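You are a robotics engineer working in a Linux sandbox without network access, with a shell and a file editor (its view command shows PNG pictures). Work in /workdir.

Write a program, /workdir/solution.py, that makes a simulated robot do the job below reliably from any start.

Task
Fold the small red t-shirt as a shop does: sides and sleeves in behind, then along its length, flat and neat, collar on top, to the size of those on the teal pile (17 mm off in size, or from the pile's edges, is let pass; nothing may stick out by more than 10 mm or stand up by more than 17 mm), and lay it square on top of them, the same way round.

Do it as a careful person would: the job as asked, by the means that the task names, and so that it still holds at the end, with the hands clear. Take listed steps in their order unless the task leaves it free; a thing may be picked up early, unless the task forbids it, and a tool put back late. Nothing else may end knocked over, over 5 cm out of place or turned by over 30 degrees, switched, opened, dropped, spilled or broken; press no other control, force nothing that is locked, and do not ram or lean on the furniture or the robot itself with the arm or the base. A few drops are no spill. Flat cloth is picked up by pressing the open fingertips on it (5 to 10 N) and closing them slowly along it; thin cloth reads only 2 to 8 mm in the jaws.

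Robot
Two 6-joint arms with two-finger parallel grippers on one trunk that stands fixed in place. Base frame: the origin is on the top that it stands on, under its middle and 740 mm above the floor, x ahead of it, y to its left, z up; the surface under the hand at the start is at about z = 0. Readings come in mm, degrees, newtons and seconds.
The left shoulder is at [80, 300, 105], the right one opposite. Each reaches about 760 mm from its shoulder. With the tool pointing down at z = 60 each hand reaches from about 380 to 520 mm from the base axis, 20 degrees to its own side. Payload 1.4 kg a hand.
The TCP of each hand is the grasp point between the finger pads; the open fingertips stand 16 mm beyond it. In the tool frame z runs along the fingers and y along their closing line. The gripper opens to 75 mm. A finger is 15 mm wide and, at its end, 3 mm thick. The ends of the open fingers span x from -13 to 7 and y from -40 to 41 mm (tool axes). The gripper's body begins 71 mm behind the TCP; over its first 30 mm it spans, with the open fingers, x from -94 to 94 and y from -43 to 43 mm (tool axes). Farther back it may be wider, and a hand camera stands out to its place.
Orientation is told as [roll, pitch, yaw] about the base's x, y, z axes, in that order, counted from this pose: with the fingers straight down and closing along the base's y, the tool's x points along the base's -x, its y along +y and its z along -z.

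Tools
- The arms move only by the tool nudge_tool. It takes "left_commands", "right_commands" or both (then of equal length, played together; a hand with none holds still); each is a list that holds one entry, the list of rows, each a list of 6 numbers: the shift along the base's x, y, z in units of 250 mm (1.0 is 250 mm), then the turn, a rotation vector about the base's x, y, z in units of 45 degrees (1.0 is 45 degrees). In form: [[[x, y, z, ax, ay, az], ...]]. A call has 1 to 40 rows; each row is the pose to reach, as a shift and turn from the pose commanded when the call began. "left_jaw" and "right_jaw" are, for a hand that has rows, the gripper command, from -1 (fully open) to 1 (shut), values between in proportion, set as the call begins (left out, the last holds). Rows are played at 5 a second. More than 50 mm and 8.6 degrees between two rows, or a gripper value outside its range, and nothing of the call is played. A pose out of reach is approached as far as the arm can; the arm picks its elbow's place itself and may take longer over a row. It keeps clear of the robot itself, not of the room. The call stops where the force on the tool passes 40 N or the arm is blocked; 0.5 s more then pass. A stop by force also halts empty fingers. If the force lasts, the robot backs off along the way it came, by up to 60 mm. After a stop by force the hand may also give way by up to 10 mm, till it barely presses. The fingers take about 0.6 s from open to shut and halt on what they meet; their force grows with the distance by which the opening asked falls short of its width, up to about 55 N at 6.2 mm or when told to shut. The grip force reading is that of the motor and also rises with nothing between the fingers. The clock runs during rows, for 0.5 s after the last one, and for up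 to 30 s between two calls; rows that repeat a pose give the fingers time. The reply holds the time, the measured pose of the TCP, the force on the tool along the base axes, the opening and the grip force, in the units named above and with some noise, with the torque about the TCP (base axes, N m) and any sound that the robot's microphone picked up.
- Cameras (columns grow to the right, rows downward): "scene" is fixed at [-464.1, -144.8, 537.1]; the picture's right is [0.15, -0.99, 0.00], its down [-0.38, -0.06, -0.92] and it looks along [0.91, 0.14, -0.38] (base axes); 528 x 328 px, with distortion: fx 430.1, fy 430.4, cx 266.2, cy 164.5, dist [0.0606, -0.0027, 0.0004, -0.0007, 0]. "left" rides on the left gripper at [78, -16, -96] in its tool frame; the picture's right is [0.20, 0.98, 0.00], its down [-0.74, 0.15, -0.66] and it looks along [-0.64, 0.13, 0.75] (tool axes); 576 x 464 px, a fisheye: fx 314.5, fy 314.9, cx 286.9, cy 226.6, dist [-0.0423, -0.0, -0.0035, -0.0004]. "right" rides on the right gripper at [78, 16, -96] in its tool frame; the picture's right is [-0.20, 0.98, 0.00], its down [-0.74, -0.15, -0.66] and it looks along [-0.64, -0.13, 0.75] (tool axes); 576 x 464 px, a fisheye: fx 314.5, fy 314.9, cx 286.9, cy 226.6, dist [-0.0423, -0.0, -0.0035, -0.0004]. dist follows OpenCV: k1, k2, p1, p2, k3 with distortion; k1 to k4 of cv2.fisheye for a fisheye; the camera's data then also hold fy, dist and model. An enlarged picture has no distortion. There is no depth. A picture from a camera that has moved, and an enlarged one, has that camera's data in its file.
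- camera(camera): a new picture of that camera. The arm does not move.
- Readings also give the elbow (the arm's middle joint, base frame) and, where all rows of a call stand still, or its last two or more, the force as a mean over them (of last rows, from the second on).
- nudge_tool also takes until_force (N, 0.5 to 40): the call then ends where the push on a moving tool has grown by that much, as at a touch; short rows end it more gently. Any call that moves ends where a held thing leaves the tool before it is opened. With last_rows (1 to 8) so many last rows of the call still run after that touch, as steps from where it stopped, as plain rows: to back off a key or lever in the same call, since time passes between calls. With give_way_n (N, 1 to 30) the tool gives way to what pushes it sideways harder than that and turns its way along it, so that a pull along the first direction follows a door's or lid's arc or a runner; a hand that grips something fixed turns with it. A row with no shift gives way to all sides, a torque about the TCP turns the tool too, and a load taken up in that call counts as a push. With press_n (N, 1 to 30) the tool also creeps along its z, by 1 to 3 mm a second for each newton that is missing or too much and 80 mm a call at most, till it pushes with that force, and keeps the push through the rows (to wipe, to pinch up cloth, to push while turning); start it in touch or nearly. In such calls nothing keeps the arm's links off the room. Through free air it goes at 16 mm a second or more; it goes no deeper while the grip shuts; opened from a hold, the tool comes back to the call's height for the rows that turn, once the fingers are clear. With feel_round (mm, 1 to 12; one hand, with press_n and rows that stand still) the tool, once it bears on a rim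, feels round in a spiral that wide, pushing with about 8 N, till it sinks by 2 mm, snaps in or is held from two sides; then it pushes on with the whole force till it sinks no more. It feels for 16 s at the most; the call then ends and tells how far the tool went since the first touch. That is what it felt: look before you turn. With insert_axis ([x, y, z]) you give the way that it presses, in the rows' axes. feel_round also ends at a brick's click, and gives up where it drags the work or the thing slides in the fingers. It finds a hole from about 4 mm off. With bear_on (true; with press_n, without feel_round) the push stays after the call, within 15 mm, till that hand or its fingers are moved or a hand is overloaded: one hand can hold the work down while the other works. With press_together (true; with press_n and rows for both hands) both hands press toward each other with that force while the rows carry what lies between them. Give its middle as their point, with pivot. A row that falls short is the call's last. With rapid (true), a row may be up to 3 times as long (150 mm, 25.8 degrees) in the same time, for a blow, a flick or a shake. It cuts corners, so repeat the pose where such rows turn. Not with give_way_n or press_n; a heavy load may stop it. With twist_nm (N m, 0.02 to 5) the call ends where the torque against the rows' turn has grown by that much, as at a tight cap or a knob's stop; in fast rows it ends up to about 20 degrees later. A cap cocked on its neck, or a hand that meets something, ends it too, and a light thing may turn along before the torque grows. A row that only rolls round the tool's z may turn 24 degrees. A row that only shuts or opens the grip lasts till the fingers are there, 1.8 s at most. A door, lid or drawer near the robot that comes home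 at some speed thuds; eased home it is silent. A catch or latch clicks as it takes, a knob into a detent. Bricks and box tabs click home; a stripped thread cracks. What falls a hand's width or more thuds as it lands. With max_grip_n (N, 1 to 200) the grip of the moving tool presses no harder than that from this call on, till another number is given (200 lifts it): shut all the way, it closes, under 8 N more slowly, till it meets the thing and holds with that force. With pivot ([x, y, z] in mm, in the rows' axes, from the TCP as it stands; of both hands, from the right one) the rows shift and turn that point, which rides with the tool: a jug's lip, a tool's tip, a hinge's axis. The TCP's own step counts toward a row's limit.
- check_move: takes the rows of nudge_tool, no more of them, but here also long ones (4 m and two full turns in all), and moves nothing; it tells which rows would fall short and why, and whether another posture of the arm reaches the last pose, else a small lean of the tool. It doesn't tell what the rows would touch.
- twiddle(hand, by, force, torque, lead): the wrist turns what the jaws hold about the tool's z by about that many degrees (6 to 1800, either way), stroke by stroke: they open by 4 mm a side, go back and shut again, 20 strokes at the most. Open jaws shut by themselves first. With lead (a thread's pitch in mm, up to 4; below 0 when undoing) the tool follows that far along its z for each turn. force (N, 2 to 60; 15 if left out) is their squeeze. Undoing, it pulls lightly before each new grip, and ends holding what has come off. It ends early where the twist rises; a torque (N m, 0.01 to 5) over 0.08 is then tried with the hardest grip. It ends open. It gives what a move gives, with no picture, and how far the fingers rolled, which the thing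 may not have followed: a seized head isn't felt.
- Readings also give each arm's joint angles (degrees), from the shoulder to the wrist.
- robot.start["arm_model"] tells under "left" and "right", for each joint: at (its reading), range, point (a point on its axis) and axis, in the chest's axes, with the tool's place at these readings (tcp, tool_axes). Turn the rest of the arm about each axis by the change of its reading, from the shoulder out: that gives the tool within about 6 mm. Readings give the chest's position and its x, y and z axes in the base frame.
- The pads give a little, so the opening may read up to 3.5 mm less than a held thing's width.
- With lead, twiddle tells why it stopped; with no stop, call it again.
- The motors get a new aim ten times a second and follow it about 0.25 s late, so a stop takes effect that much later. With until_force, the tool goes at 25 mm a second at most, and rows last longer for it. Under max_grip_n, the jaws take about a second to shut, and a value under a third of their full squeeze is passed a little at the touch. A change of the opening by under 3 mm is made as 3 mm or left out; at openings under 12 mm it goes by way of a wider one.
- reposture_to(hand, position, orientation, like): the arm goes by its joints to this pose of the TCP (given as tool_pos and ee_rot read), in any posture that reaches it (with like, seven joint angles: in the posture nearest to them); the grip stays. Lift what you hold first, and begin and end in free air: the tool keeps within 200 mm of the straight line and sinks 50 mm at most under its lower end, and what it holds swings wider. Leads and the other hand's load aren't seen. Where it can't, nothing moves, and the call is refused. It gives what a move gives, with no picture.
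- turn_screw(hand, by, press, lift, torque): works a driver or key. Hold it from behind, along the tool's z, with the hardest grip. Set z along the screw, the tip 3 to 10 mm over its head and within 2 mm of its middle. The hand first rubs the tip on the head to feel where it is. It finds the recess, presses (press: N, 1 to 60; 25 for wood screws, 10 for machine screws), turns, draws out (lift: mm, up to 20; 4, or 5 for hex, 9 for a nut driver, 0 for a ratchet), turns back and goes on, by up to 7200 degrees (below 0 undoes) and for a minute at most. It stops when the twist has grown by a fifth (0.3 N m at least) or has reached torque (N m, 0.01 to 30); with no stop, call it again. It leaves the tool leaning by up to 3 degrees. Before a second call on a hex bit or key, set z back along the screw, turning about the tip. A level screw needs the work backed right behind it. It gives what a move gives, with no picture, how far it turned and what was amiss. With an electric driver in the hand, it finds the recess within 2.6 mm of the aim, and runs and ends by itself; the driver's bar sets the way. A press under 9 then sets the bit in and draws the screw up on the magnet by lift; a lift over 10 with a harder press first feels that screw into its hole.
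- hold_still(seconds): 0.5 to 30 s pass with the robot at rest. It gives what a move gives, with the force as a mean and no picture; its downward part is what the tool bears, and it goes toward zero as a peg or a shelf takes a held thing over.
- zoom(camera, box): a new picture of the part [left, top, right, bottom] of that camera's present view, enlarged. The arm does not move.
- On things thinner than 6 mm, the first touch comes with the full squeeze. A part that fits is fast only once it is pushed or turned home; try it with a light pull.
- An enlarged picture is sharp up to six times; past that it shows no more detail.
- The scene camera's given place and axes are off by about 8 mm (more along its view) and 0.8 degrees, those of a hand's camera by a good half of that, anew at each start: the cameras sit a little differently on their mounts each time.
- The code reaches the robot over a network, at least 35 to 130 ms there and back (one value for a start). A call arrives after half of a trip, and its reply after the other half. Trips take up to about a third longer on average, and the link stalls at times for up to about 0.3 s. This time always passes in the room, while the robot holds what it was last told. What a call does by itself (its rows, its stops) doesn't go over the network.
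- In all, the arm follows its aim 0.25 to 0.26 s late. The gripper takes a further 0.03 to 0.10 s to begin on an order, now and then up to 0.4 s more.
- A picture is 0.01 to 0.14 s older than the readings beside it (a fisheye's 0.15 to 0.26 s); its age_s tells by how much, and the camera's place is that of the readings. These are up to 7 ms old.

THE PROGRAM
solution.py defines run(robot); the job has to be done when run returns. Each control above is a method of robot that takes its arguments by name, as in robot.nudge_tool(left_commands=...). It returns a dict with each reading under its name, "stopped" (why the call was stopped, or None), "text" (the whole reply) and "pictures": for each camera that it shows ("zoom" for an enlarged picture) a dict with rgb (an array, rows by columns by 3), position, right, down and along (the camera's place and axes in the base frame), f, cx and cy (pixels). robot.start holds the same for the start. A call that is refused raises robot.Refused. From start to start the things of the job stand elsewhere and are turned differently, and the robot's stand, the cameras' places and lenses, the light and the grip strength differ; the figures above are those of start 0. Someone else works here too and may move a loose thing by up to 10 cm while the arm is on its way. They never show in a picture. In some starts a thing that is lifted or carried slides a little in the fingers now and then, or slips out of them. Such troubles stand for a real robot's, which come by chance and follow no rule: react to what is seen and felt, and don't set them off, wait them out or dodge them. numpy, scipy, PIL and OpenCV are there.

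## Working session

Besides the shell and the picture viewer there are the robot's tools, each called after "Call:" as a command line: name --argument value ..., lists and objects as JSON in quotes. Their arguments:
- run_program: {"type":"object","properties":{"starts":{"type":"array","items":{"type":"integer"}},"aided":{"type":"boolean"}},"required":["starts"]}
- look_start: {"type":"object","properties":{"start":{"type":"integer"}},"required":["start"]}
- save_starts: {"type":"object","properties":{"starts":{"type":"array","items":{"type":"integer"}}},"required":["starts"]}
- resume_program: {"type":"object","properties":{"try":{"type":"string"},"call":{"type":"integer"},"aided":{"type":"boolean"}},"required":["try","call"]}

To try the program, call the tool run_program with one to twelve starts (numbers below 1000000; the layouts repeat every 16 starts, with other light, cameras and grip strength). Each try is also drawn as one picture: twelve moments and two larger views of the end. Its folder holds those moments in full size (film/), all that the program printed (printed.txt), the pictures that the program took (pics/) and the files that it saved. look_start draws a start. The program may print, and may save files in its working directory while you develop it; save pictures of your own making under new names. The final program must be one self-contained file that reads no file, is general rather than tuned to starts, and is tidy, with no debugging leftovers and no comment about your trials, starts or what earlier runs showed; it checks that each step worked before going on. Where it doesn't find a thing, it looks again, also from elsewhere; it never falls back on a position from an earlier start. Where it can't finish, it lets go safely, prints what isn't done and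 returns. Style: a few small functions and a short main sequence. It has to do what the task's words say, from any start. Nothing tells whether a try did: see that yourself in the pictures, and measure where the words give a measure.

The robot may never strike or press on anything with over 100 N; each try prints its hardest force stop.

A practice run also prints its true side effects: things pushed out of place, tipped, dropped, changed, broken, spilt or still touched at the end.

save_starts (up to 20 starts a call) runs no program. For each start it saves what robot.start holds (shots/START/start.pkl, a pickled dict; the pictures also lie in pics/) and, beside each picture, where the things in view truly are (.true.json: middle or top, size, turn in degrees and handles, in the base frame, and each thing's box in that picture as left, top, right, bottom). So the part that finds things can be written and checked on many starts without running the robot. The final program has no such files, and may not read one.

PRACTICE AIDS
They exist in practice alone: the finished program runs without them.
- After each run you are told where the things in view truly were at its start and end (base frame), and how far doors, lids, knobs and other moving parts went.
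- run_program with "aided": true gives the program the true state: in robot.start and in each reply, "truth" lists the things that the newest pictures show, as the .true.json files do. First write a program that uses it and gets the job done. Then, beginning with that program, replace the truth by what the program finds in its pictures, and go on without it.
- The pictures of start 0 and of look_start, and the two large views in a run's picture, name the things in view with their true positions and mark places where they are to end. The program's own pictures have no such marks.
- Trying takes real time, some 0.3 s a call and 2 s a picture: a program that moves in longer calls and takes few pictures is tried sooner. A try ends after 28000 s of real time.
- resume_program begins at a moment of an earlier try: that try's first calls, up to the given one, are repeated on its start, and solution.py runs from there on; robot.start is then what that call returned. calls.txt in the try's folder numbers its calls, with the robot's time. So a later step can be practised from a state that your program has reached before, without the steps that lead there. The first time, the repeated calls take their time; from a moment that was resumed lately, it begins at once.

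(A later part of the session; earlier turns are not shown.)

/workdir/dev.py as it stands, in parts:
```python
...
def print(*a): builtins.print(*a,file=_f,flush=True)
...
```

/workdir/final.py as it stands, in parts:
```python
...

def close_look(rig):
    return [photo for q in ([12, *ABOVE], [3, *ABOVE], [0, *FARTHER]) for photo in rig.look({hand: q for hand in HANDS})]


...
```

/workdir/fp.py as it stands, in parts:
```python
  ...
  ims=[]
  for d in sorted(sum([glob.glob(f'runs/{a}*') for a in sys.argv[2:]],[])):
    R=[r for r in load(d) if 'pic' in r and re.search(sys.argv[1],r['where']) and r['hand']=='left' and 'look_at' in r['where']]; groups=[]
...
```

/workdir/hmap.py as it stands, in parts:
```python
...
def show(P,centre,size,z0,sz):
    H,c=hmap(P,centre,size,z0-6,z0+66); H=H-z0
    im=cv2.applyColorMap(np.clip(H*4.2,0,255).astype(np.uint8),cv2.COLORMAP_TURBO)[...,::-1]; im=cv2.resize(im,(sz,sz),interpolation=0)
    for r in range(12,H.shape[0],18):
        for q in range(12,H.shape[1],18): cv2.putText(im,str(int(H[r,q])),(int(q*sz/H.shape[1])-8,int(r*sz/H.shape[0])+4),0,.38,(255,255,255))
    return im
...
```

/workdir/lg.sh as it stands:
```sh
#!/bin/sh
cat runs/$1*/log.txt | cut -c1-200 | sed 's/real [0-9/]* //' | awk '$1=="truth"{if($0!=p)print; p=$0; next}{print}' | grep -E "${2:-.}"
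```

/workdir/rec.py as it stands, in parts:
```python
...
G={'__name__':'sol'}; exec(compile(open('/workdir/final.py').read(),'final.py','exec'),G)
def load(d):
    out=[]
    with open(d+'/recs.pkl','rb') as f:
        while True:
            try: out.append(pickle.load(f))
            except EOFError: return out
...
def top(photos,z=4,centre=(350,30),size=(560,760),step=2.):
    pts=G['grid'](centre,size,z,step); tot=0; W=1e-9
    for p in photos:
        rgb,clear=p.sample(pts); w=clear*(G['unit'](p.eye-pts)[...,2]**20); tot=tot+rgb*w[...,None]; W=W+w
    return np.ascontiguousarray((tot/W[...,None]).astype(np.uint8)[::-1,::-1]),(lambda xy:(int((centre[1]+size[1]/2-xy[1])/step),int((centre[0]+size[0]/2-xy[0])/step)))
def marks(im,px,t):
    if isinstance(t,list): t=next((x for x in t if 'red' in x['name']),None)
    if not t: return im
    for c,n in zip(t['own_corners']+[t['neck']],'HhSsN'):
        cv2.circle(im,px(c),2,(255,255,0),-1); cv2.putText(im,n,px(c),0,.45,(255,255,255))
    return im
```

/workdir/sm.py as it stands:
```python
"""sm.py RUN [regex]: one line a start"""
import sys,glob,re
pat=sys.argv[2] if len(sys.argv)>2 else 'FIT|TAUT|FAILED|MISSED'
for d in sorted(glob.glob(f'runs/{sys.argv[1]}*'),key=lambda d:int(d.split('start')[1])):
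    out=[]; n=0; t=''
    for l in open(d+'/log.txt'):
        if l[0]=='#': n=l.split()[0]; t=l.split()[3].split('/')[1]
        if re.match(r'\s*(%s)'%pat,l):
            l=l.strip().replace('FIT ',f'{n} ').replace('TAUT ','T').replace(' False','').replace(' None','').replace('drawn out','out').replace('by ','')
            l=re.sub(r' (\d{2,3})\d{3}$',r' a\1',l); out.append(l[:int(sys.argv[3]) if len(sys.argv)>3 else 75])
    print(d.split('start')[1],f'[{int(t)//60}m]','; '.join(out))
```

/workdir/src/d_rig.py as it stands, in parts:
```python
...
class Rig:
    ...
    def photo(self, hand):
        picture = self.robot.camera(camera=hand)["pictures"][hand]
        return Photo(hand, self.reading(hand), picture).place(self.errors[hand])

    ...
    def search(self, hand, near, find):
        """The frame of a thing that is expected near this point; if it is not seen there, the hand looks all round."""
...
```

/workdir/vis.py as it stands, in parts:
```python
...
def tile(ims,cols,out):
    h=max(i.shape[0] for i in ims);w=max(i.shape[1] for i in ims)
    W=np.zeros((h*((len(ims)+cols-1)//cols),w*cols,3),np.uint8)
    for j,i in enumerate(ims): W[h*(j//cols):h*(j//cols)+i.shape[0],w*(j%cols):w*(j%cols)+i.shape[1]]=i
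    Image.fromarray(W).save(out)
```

View /workdir/v/a.png

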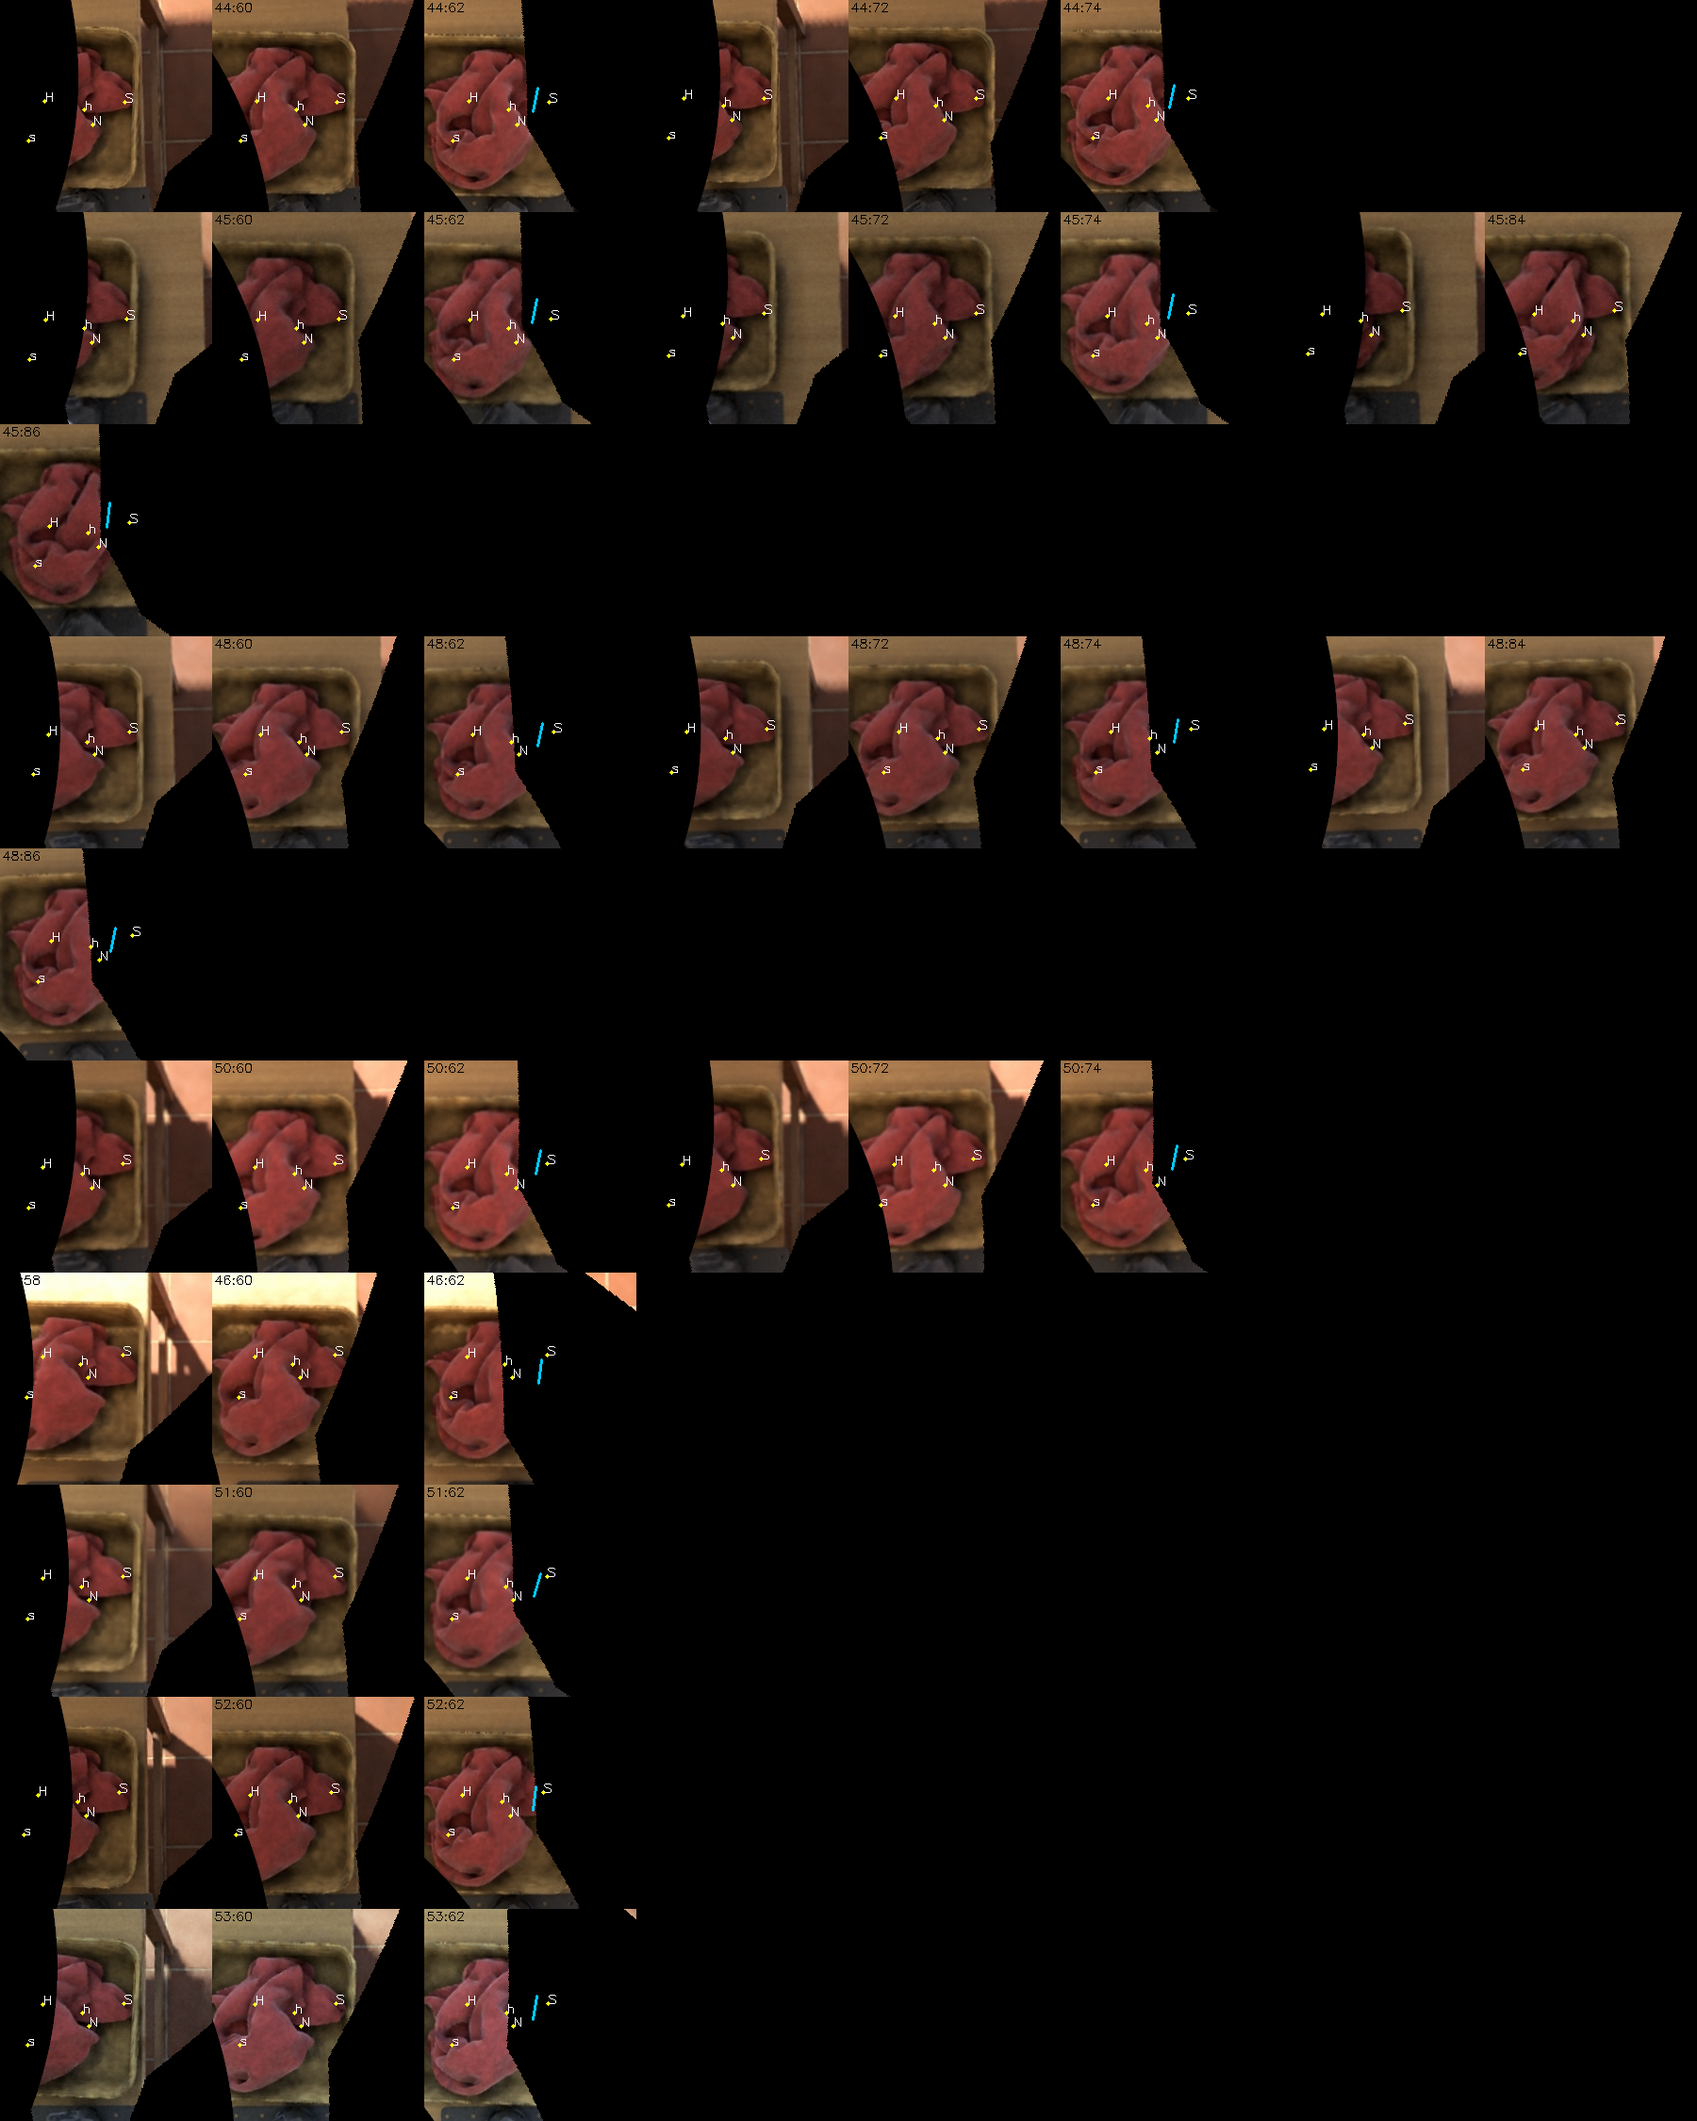

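```bash
cd /workdir; python3 story.py 032 'spread' 150 45 46 47 50 51 53 55
```

```text
(no output)
```

View /workdir/v/a.png

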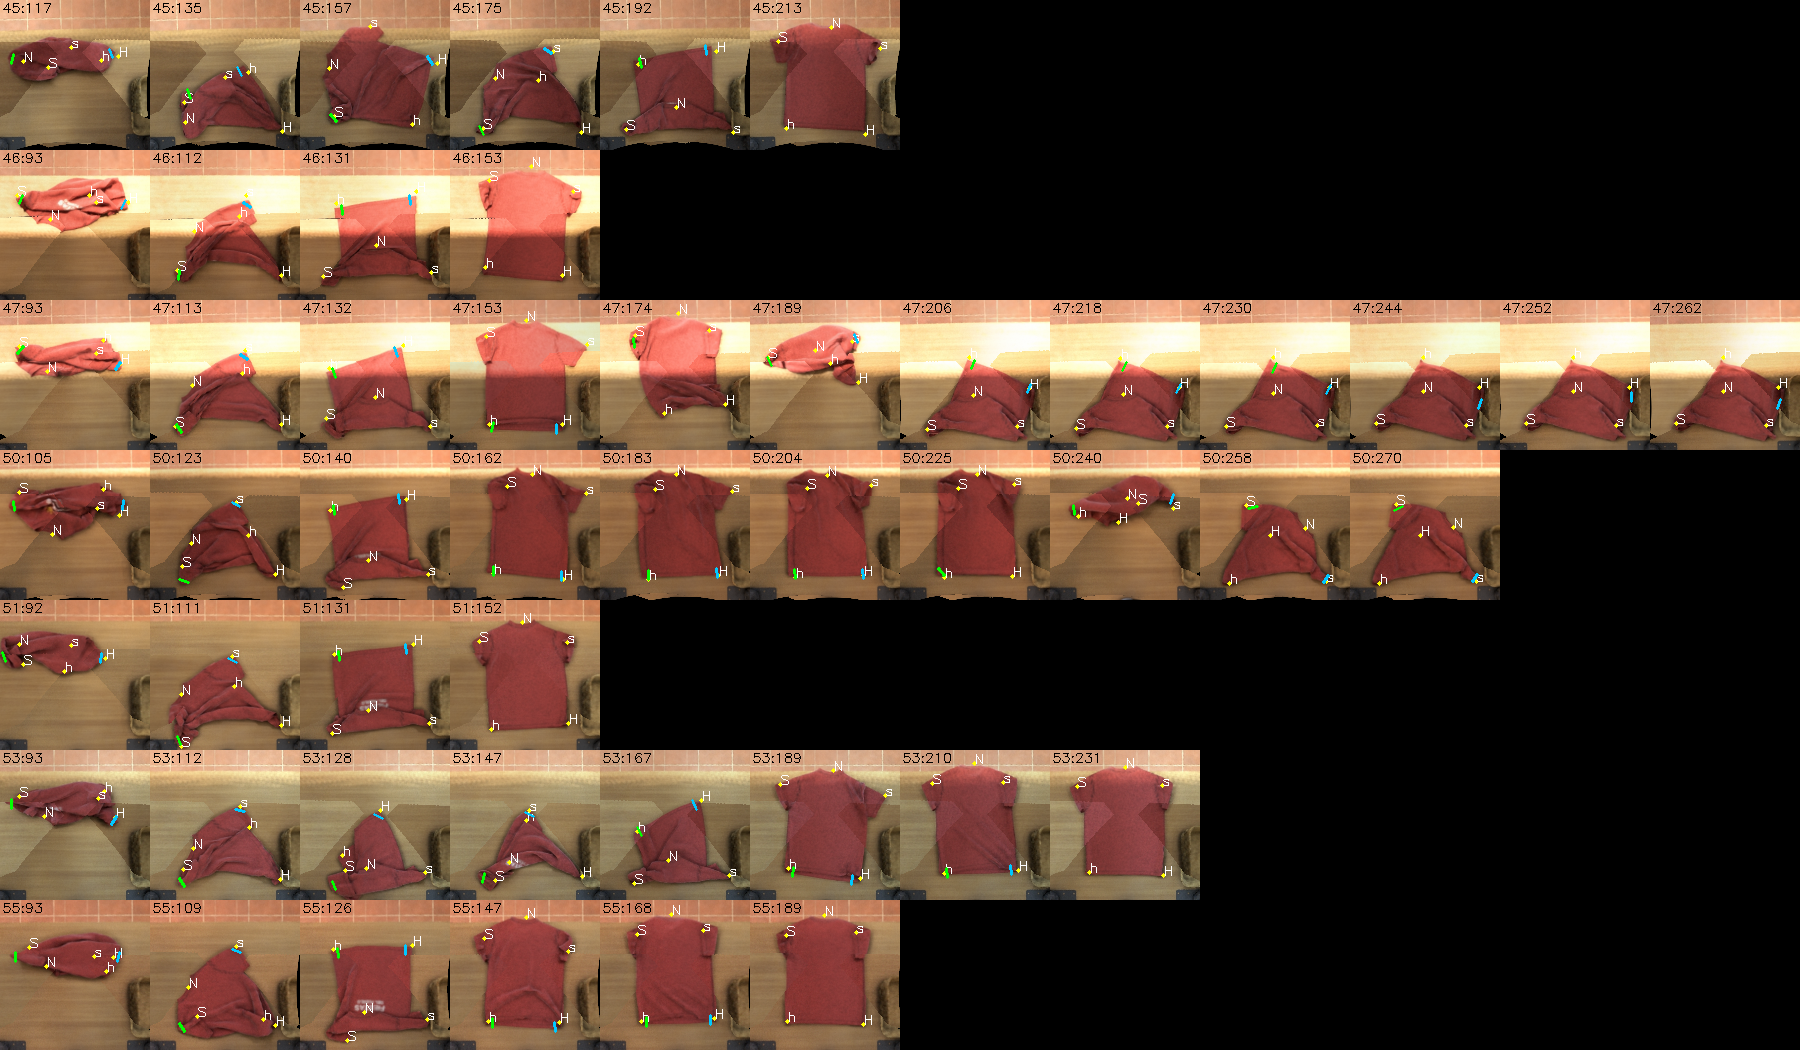

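```bash
cd /workdir; f(){ grep -v "truth" runs/032_start$1/log.txt | sed 's/real [0-9/]* //; s/t=[0-9]* //; s/spread.insist.better_hold.//; s/ g[0-9]*//g' | grep -B$3 -A$4 -m1 "$2" | cut -c1-${5:-190}; echo; }; grep -h BASKET runs/032_start{49,52,54,47}/log.txt | tr -d '\n'; echo; f 49 FAILED 5 1; f 52 FAILED 4 0; f 54 FAILED 7 0;  f 48 FAILED 5 3; f 45 EXC 7 0 330; f 46 EXC 6 0 330
```

```text
   BASKET 0.069 260,-272,8   BASKET 0.067 232,-266,0   BASKET 0.067 230,-266,0   BASKET 0.062 232,-266,0   BASKET 0.053 230,-328,2   BASKET 0.056 304,-174,32   BASKET 0.061 222,-266,0   BASKET 0.062 222,-266,0   BASKET 0.053 222,-306,0   BASKET 0.074 346,-98,-22   BASKET 0.048 234,-270,0   BASKET 0.048 234,-270,0   BASKET 0.045 234,-270,0   BASKET 0.038 230,-324,2   BASKET 0.062 386,-182,30   BASKET 0.041 228,-266,0   BASKET 0.042 230,-266,-2   BASKET 0.038 236,-266,-2   BASKET 0.029 226,-322,4
#148 lay_by_hem/lay_out/move n=1 | l 564,227,412 66,-14,-94 F-2,0,-4 w3.1 | r 560,-227,421 -72,-4,98 F3,2,4 w2.5 
#149 lay_by_hem/lay_out/move n=1 | l 560,240,422 67,-12,-94 F6,-5,6 w3.1 | r 559,-240,424 -70,-3,98 F-6,2,-8 w2.5 
#150 lay_by_hem/lay_out/move n=1 | l 562,249,419 67,-11,-94 F-1,-5,-1 w3.1 | r 562,-250,417 -69,-2,98 F1,6,0 w2.5 
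   TAUT 481 499
#151 lay_by_hem/lay_out/move n=29 | l 159,182,40 -3,-2,-83 F0,3,-1 w2.8 | r 223,-113,68 -23,-19,101 F11,6,8 w2.8 
   FAILED the right arm stopped short of [ 170. -135.   33.]
#153 spread/release/let_go/let_go n=1 | l 158,181,39 -3,-2,-83 F0,0,0 w39.8 | r 228,-105,73 -25,-21,101 F9,8,10 w38.6 

#228 lay_by_hem/lay_out/move n=3 | l 562,150,416 71,-16,-112 F-1,0,-2 w2.1 | r 563,-151,420 -69,-21,110 F3,2,3 w3.1 
#230 lay_by_hem/lay_out/move n=2 | l 560,162,422 69,-11,-103 F-5,1,-8 w2.1 | r 561,-159,415 -69,-16,102 F2,3,2 w3.1 
   TAUT 301 320
#232 lay_by_hem/lay_out/move n=27 | l 165,160,35 4,-8,-94 F3,-3,2 w2.1 | r 208,-139,68 -14,-13,89 F8,-1,14 w3.1 
   FAILED the right arm stopped short of [ 158. -152.   30.]

#221 lay_by_tips/lay_out/move n=3 | l 565,235,414 68,-8,-94 F2,-1,4 w2.9 | r 564,-238,417 -63,-7,89 F-5,0,-10 w7.6 
#223 lay_by_tips/lay_out/move n=1 | l 557,256,428 67,-6,-93 F-6,1,-6 w2.9 | r 556,-254,428 -62,-6,89 F-4,1,-8 w7.5 
#224 lay_by_tips/lay_out/move n=1 | l 562,266,418 65,-4,-93 F-7,-2,-7 w2.9 | r 563,-268,416 -60,-5,89 F-6,3,-11 w7.5 
#225 lay_by_tips/lay_out/move n=1 | l 564,275,414 65,-3,-93 F6,-7,6 w2.9 | r 564,-278,416 -60,-4,89 F-6,2,-11 w7.5 
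   TAUT 534 553
#226 lay_by_tips/lay_out/move n=28 | l 144,178,84 1,1,-90 F-1,0,0 w2.9 | r 265,-126,190 -38,4,107 F3,-1,4 w7.8 stopped in row 28 (right hand): the force on the tool passed its limit at 40 N 
   TEXT ['the right upper arm leant on something, up to 9 N', 'stopped in row 28 (right hand): the force on the tool passed its limit at 40 N (the readings are from after the stop); the comm
   FAILED stopped in row 28 (right hand): the force on the tool passed its limit at 40 N (the readings are from after the stop); the commanded pose is now the measured one

#159 lay_by_tips/lay_out/move n=1 | l 563,280,421 66,0,-95 F-6,-3,-9 w3.1 | r 562,-281,417 -65,-14,83 F-3,2,-6 w3.7 
#160 lay_by_tips/lay_out/move n=1 | l 563,291,413 66,2,-95 F3,-6,4 w3.1 | r 561,-292,421 -66,-13,83 F6,6,6 w3.7 
   TAUT 561 583
#161 lay_by_tips/lay_out/move n=30 | l 144,173,87 0,-2,-93 F2,1,0 w3.1 | r 139,-177,83 1,9,73 F0,-1,2 w3.7 
#163 lay_by_tips/lay_out/let_go/let_go n=1 | l 142,174,87 -1,-2,-93 F1,1,-1 w40.1 | r 138,-177,83 1,9,73 F0,-1,1 w39.8 
   FAILED the right hand does not reach [ 141. -172.  117.]
#164 spread/release/let_go/let_go n=1 | l 142,174,87 -1,-2,-93 F0,0,-1 w40.1 | r 138,-177,83 1,9,73 F0,-2,0 w39.8 
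EXC Failed('the right hand does not reach [ 141. -172.  117.]') ['run:1167', 'run:1106', 'spread:928', 'release:700', 'let_go:1164', 'let_go:675', 'carry:555', 'go:546', 'upright:510']

#284 fold_sides/insist/draw_in/pinch_end/pinch/pinch/press n=4 | l 132,87,23 3,-25,-91 F-1,6,7 w30.4 | r 131,-73,22 -5,-20,94 F-1,-5,7 w30.1 
#285 fold_sides/insist/draw_in/pinch_end/pinch/pinch n=1 | l 135,78,21 4,-27,-91 F-1,3,6 w1.7 | r 135,-63,21 -6,-22,94 F-1,-3,7 w1.5 
#288 fold_sides/insist/draw_in/sweep n=5 | l 80,78,24 -11,-23,-88 F1,-4,1 w1.7 | r 85,-76,22 7,-20,91 F2,0,1 w1.5 
   TEXT ["right hand out of reach, approached as far as the arm can: row 5 (row 5: the arm would meet the robot's body; short by 7.0 mm and 2.0 degrees)"]
#291 fold_sides/insist/draw_in/let_go/let_go n=1 | l 76,77,24 -12,-24,-88 F-1,1,2 w29.7 | r 82,-76,23 8,-20,91 F0,0,2 w30.4 
#292 fold_sides/insist/draw_in/let_go/let_go n=9 | l 77,83,40 -13,-22,-87 F-1,0,-2 w29.7 | r 82,-76,23 8,-20,91 F0,1,3 w30.4 
   TEXT ["right hand out of reach, approached as far as the arm can: row 1 (row 1: the arm would meet the robot's body; short by 20.0 mm and 2.0 degrees)"]
EXC Failed('the left arm stopped short of [205. 148. 170.]') ['run:1167', 'run:1107', 'fold_sides:1016', 'insist:682', 'draw_in:1008', 'let_go:1164', 'let_go:675', 'carry:555', 'go:546', 'follow:542']

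#224 fold_sides/insist/draw_in/pinch_end/pinch/pinch n=2 | l 138,94,31 12,-31,-100 F0,0,2 w30.0 | r 130,-68,31 -9,-30,88 F0,0,2 w29.6 
#225 fold_sides/insist/draw_in/pinch_end/pinch/pinch/press n=4 | l 139,88,23 12,-31,-101 F0,0,1 w30.0 | r 132,-64,23 -9,-30,88 F-1,0,2 w29.6 
#226 fold_sides/insist/draw_in/pinch_end/pinch/pinch/press n=4 | l 139,87,21 12,-31,-101 F-1,4,6 w30.0 | r 132,-64,21 -9,-30,88 F-2,-4,7 w29.6 
#227 fold_sides/insist/draw_in/pinch_end/pinch/pinch n=1 | l 143,73,20 13,-33,-101 F-1,3,6 w1.8 | r 136,-52,21 -10,-33,88 F-1,-3,7 w1.6 
#230 fold_sides/insist/draw_in/sweep n=5 | l 142,73,20 13,-33,-101 F-1,3,8 w1.8 | r 134,-51,21 -9,-32,88 F-1,-3,5 w1.6 
   TEXT ['left hand out of reach, approached as far as the arm can: row 1 (row 1: the arm would meet the other arm; short by 12.0 mm and 4.0 degrees)', 'right hand out of reach, approached as far as the arm can: row 1 (row 1: the arm would meet the other arm; short by 6.0 mm and 2.0 degrees)']
EXC Failed('the left arm stopped short of [78. 47. 42.]') ['run:1167', 'run:1107', 'fold_sides:1016', 'insist:682', 'draw_in:1007', 'sweep:999', 'carry:555', 'go:546', 'follow:542']
```

```bash
cd /workdir; O=s python3 story.py 032 'spread' 150 49 54; python3 - <<'EOF'
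from PIL import Image
a=Image.open('/workdir/v/a.png'); print(a.size)
EOF
```

```text
(1800, 600)
```

```bash
cd /workdir; python3 sm.py 032 'STRIP|PACK|GOAL|PILE' 110 | grep -E "^(51|53|55)"; cat > cl.py <<'EOF'
"""cl.py SIZE RUNPREFIX...: top view + height map of each close_look"""
from hmap import *
import re
sz=int(sys.argv[1]); ims=[]; O=os.environ.get('O','h')
for a in sys.argv[2:]:
  for d in sorted(glob.glob(f'runs/{a}*')):
    R=[r for r in load(d) if 'pic' in r and re.search(os.environ.get('P','close_look'),r['where'])]; groups=[]
    for r in R:
        if groups and r['n']-groups[-1][-1]['n']<=2 and r['where']==groups[-1][-1]['where'] and len(groups[-1])<6: groups[-1].append(r)
        else: groups.append([r])
    for g in eval('groups[%s]'%os.environ.get('K',':')):
        P=[photo(r) for r in g]; t=next((x for r in g[::-1] for x in (r['truth'] or []) if 'red' in x['name']),None); z0=42*(t['centre'][2]>42) if t else 0
        S=G['Shirt'](P,z0+20); c=(S.points.min(0)+S.points.max(0))/2; W=max(300,np.ptp(S.points,axis=0).max()+30)
        im,px=top(P,z0+24,c,(W,W),W/sz); marks(im,px,t); cv2.putText(im,f"{d.split('start')[1]}:{g[0]['n']} top {t and t['top_z']-z0} {np.ptp(S.points,axis=0)}",(2,12),0,.45,(0,0,0)); ims.append(im)
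        if 'h' in O: ims.append(show(P,c,(W,W),z0,sz))
vis.tile(ims,min(len(ims),1800//sz),'v/a.png')
EOF
python3 cl.py 300 032_start51 032_start53 032_start55
```

```text
51 [54m] PILE 370,454 -11 186,214; STRIP 430,199 333,3 4 edges 83,-87 89,-92 96,-95 99,-97 93,-92 86,-87; PACK 282,-1 420,194 height 10,18,28,40,60; STRIP 431,198 280,-2 0 edges 80,-80 87,-87 94,-96 96,-94 93,-97 85,-91; PACK 158,2 236,208 height 24,34,42,48,50; PACK 158,2 236,208 height 21,30,34,39,42; GOAL 425,6,0; PILE 372,454 -11 186,217; PILE 398,447 -12 183,230
53 [67m] PILE 311,534 -1 184,220; STRIP 438,197 355,12 2 edges 88,-84 93,-94 94,-96 95,-100 85,-91 90,-78; PACK 284,14 428,200 height 10,16,26,30,60; STRIP 435,192 283,12 4 edges 83,-73 88,-85 90,-95 90,-93 95,-94 87,-82; PACK 157,8 238,208 height 16,30,36,42,44; PACK 157,7 238,210 height 18,28,34,36,38; GOAL 427,20,3; PILE 310,534 -2 187,221; PILE 368,538 1 233,182
55 [55m] PILE 222,487 -17 185,216; STRIP 434,192 357,3 0 edges 86,-84 90,-92 96,-94 93,-93 91,-93 79,-86; PACK 287,6 426,196 height 4,10,21,30,51; STRIP 437,190 286,6 2 edges 82,-78 86,-88 93,-95 95,-93 89,-92 80,-84; PACK 164,-2 224,204 height 20,28,40,46,60; PACK 163,-2 226,200 height 16,24,30,33,70; GOAL 427,0,0; PILE 220,487 -18 184,215
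```

View /workdir/v/a.png

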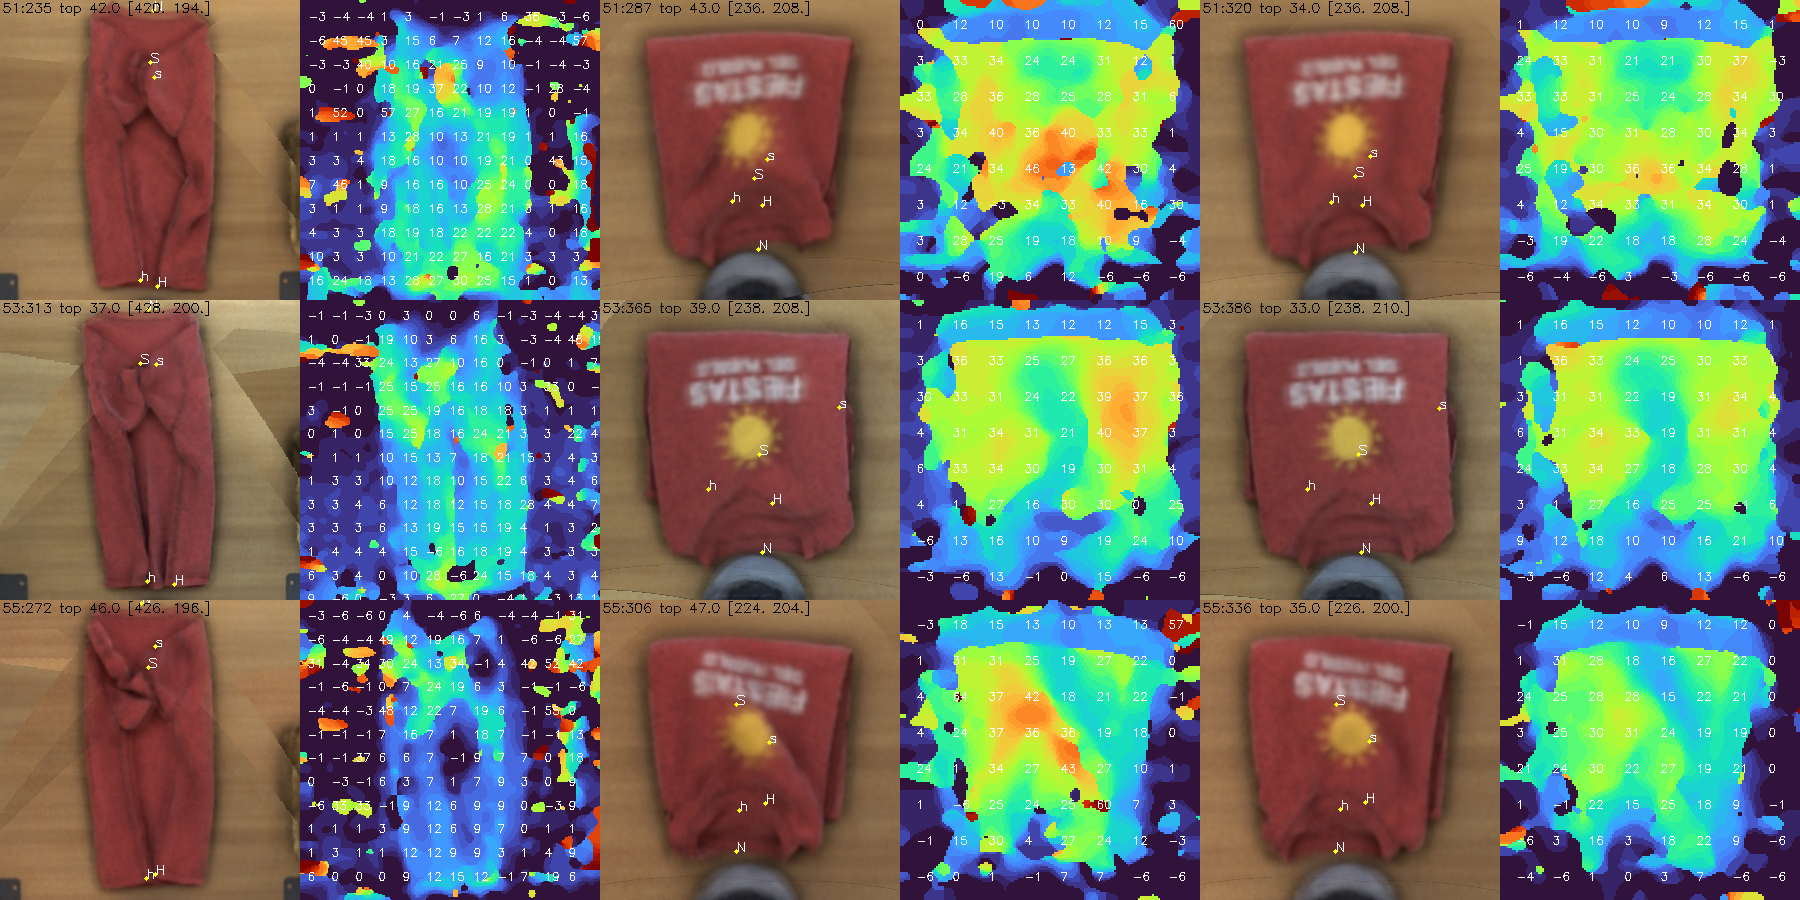

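```bash
cd /workdir; for s in 51 53 55; do grep -E "push_pile|TEXT" runs/032_start$s/log.txt | tail -9 | sed 's/real [0-9/]* //; s/t=[0-9]* //; s/stack.move_pile.//; s/ g[0-9]*//g' | cut -c1-230; echo; done; python3 - <<'EOF'
from PIL import Image
im=Image.new('RGB',(1920,400))
for k,s in enumerate((51,53,55)): im.paste(Image.open(f'runs/032_start{s}/film.png').crop((0,600,640,1000)),(640*k,0))
im.save('v/b.png')
EOF
```

```text
#338 push_pile n=24 | l 221,449,102 2,-18,-14 F0,1,2 w75.0 
#339 push_pile n=5 | l 234,447,20 2,-18,-14 F-4,0,1 w75.0 
#340 push_pile n=3 | l 269,436,19 2,-16,-9 F-4,-1,4 w75.0 
#341 push_pile n=6 | l 247,434,187 1,-20,-10 F-2,-2,-4 w75.0 
#348 push_pile n=13 | l 414,580,104 -15,-2,73 F5,4,3 w75.0 
#349 push_pile n=6 | l 412,566,20 -8,7,73 F5,6,4 w75.0 
#350 push_pile n=8 | l 410,497,17 -2,16,78 F-3,-3,-1 w75.0 stopped in row 7 (left hand): the force on the tool passed its limit at 40 N (the readings are from after the stop); the commanded pose is now the measured one
   TEXT ['stopped in row 7 (left hand): the force on the tool passed its limit at 40 N (the readings are from after the stop); the commanded pose is now the measured one']
EXC Failed('stopped in row 7 (left hand): the force on the tool passed its limit at 40 N (the readings are from after the stop); the commanded pose is now the measured one') ['run:1167', 'run:1114', 'stack:1084', 'move_pile:784', 

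#404 push_pile n=24 | l 163,534,101 2,-18,-3 F0,4,1 w74.8 
#405 push_pile n=5 | l 176,531,23 2,-17,-3 F-1,0,2 w74.8 
#406 push_pile n=5 | l 237,526,21 2,-16,0 F-5,0,4 w74.8 
#407 push_pile n=6 | l 229,527,184 1,-21,-1 F-1,-3,-4 w74.8 
#414 push_pile n=13 | l 366,667,102 -17,-3,89 F-6,-9,-3 w74.8 
#415 push_pile n=5 | l 364,649,20 -9,6,89 F-7,-9,0 w74.8 
#416 push_pile n=7 | l 380,595,17 -4,11,89 F-5,-7,-2 w74.8 stopped in row 6 (left hand): the force on the tool passed its limit at 40 N (the readings are from after the stop); the commanded pose is now the measured one
   TEXT ['stopped in row 6 (left hand): the force on the tool passed its limit at 40 N (the readings are from after the stop); the commanded pose is now the measured one']
EXC Failed('stopped in row 6 (left hand): the force on the tool passed its limit at 40 N (the readings are from after the stop); the commanded pose is now the measured one') ['run:1167', 'run:1114', 'stack:1084', 'move_pile:784', 

#354 push_pile n=27 | l 75,509,102 4,-19,-19 F0,1,1 w75.0 
#355 push_pile n=5 | l 82,510,23 3,-18,-18 F-4,4,4 w75.0 
#356 push_pile n=6 | l 151,491,22 3,-14,-11 F-10,3,8 w74.9 
#357 push_pile n=7 | l 183,470,22 4,-3,-2 F-22,8,23 w74.1 
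EXC Failed('the left arm stopped short of [272. 465.  22.]') ['run:1167', 'run:1114', 'stack:1084', 'move_pile:784', 'push_pile:757', 'carry:555', 'go:546', 'follow:542']
```

View /workdir/v/b.png

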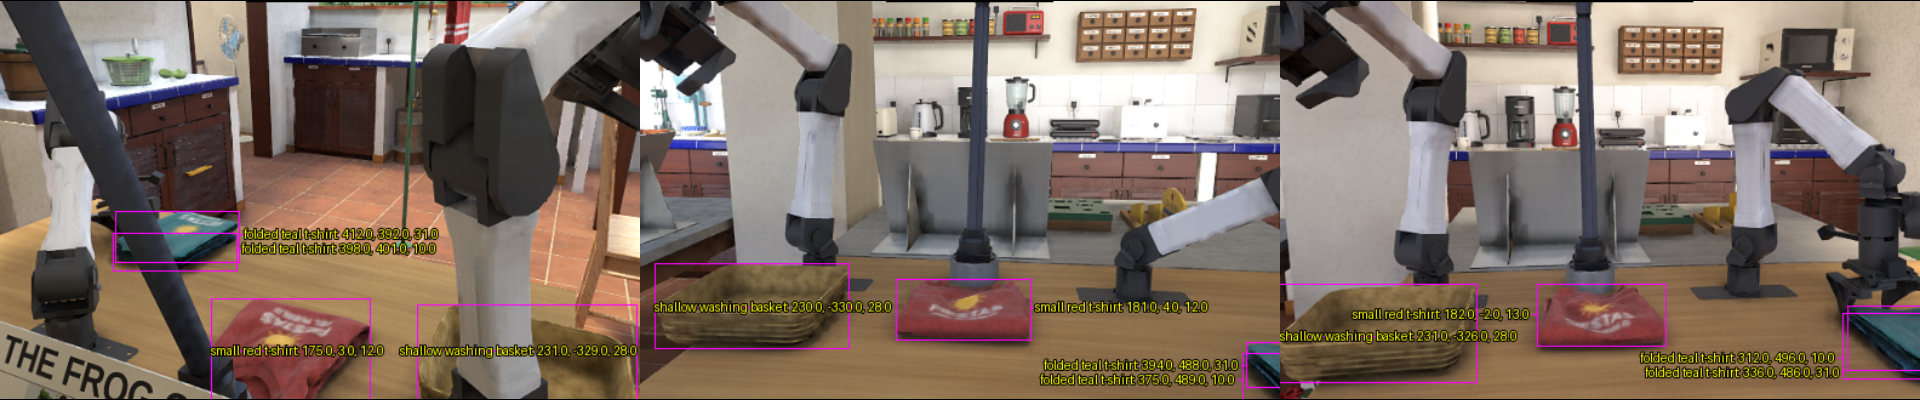

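```bash
cd /workdir; wc -l src/*.py
```

```text
  114 src/a_arm.py
  170 src/b_see.py
  171 src/c_find.py
  139 src/d_rig.py
  107 src/e_grip.py
  100 src/f_things.py
  130 src/g_spread.py
  156 src/h_fold.py
   32 src/i_main.py
   49 src/z_dev.py
 1168 total
```

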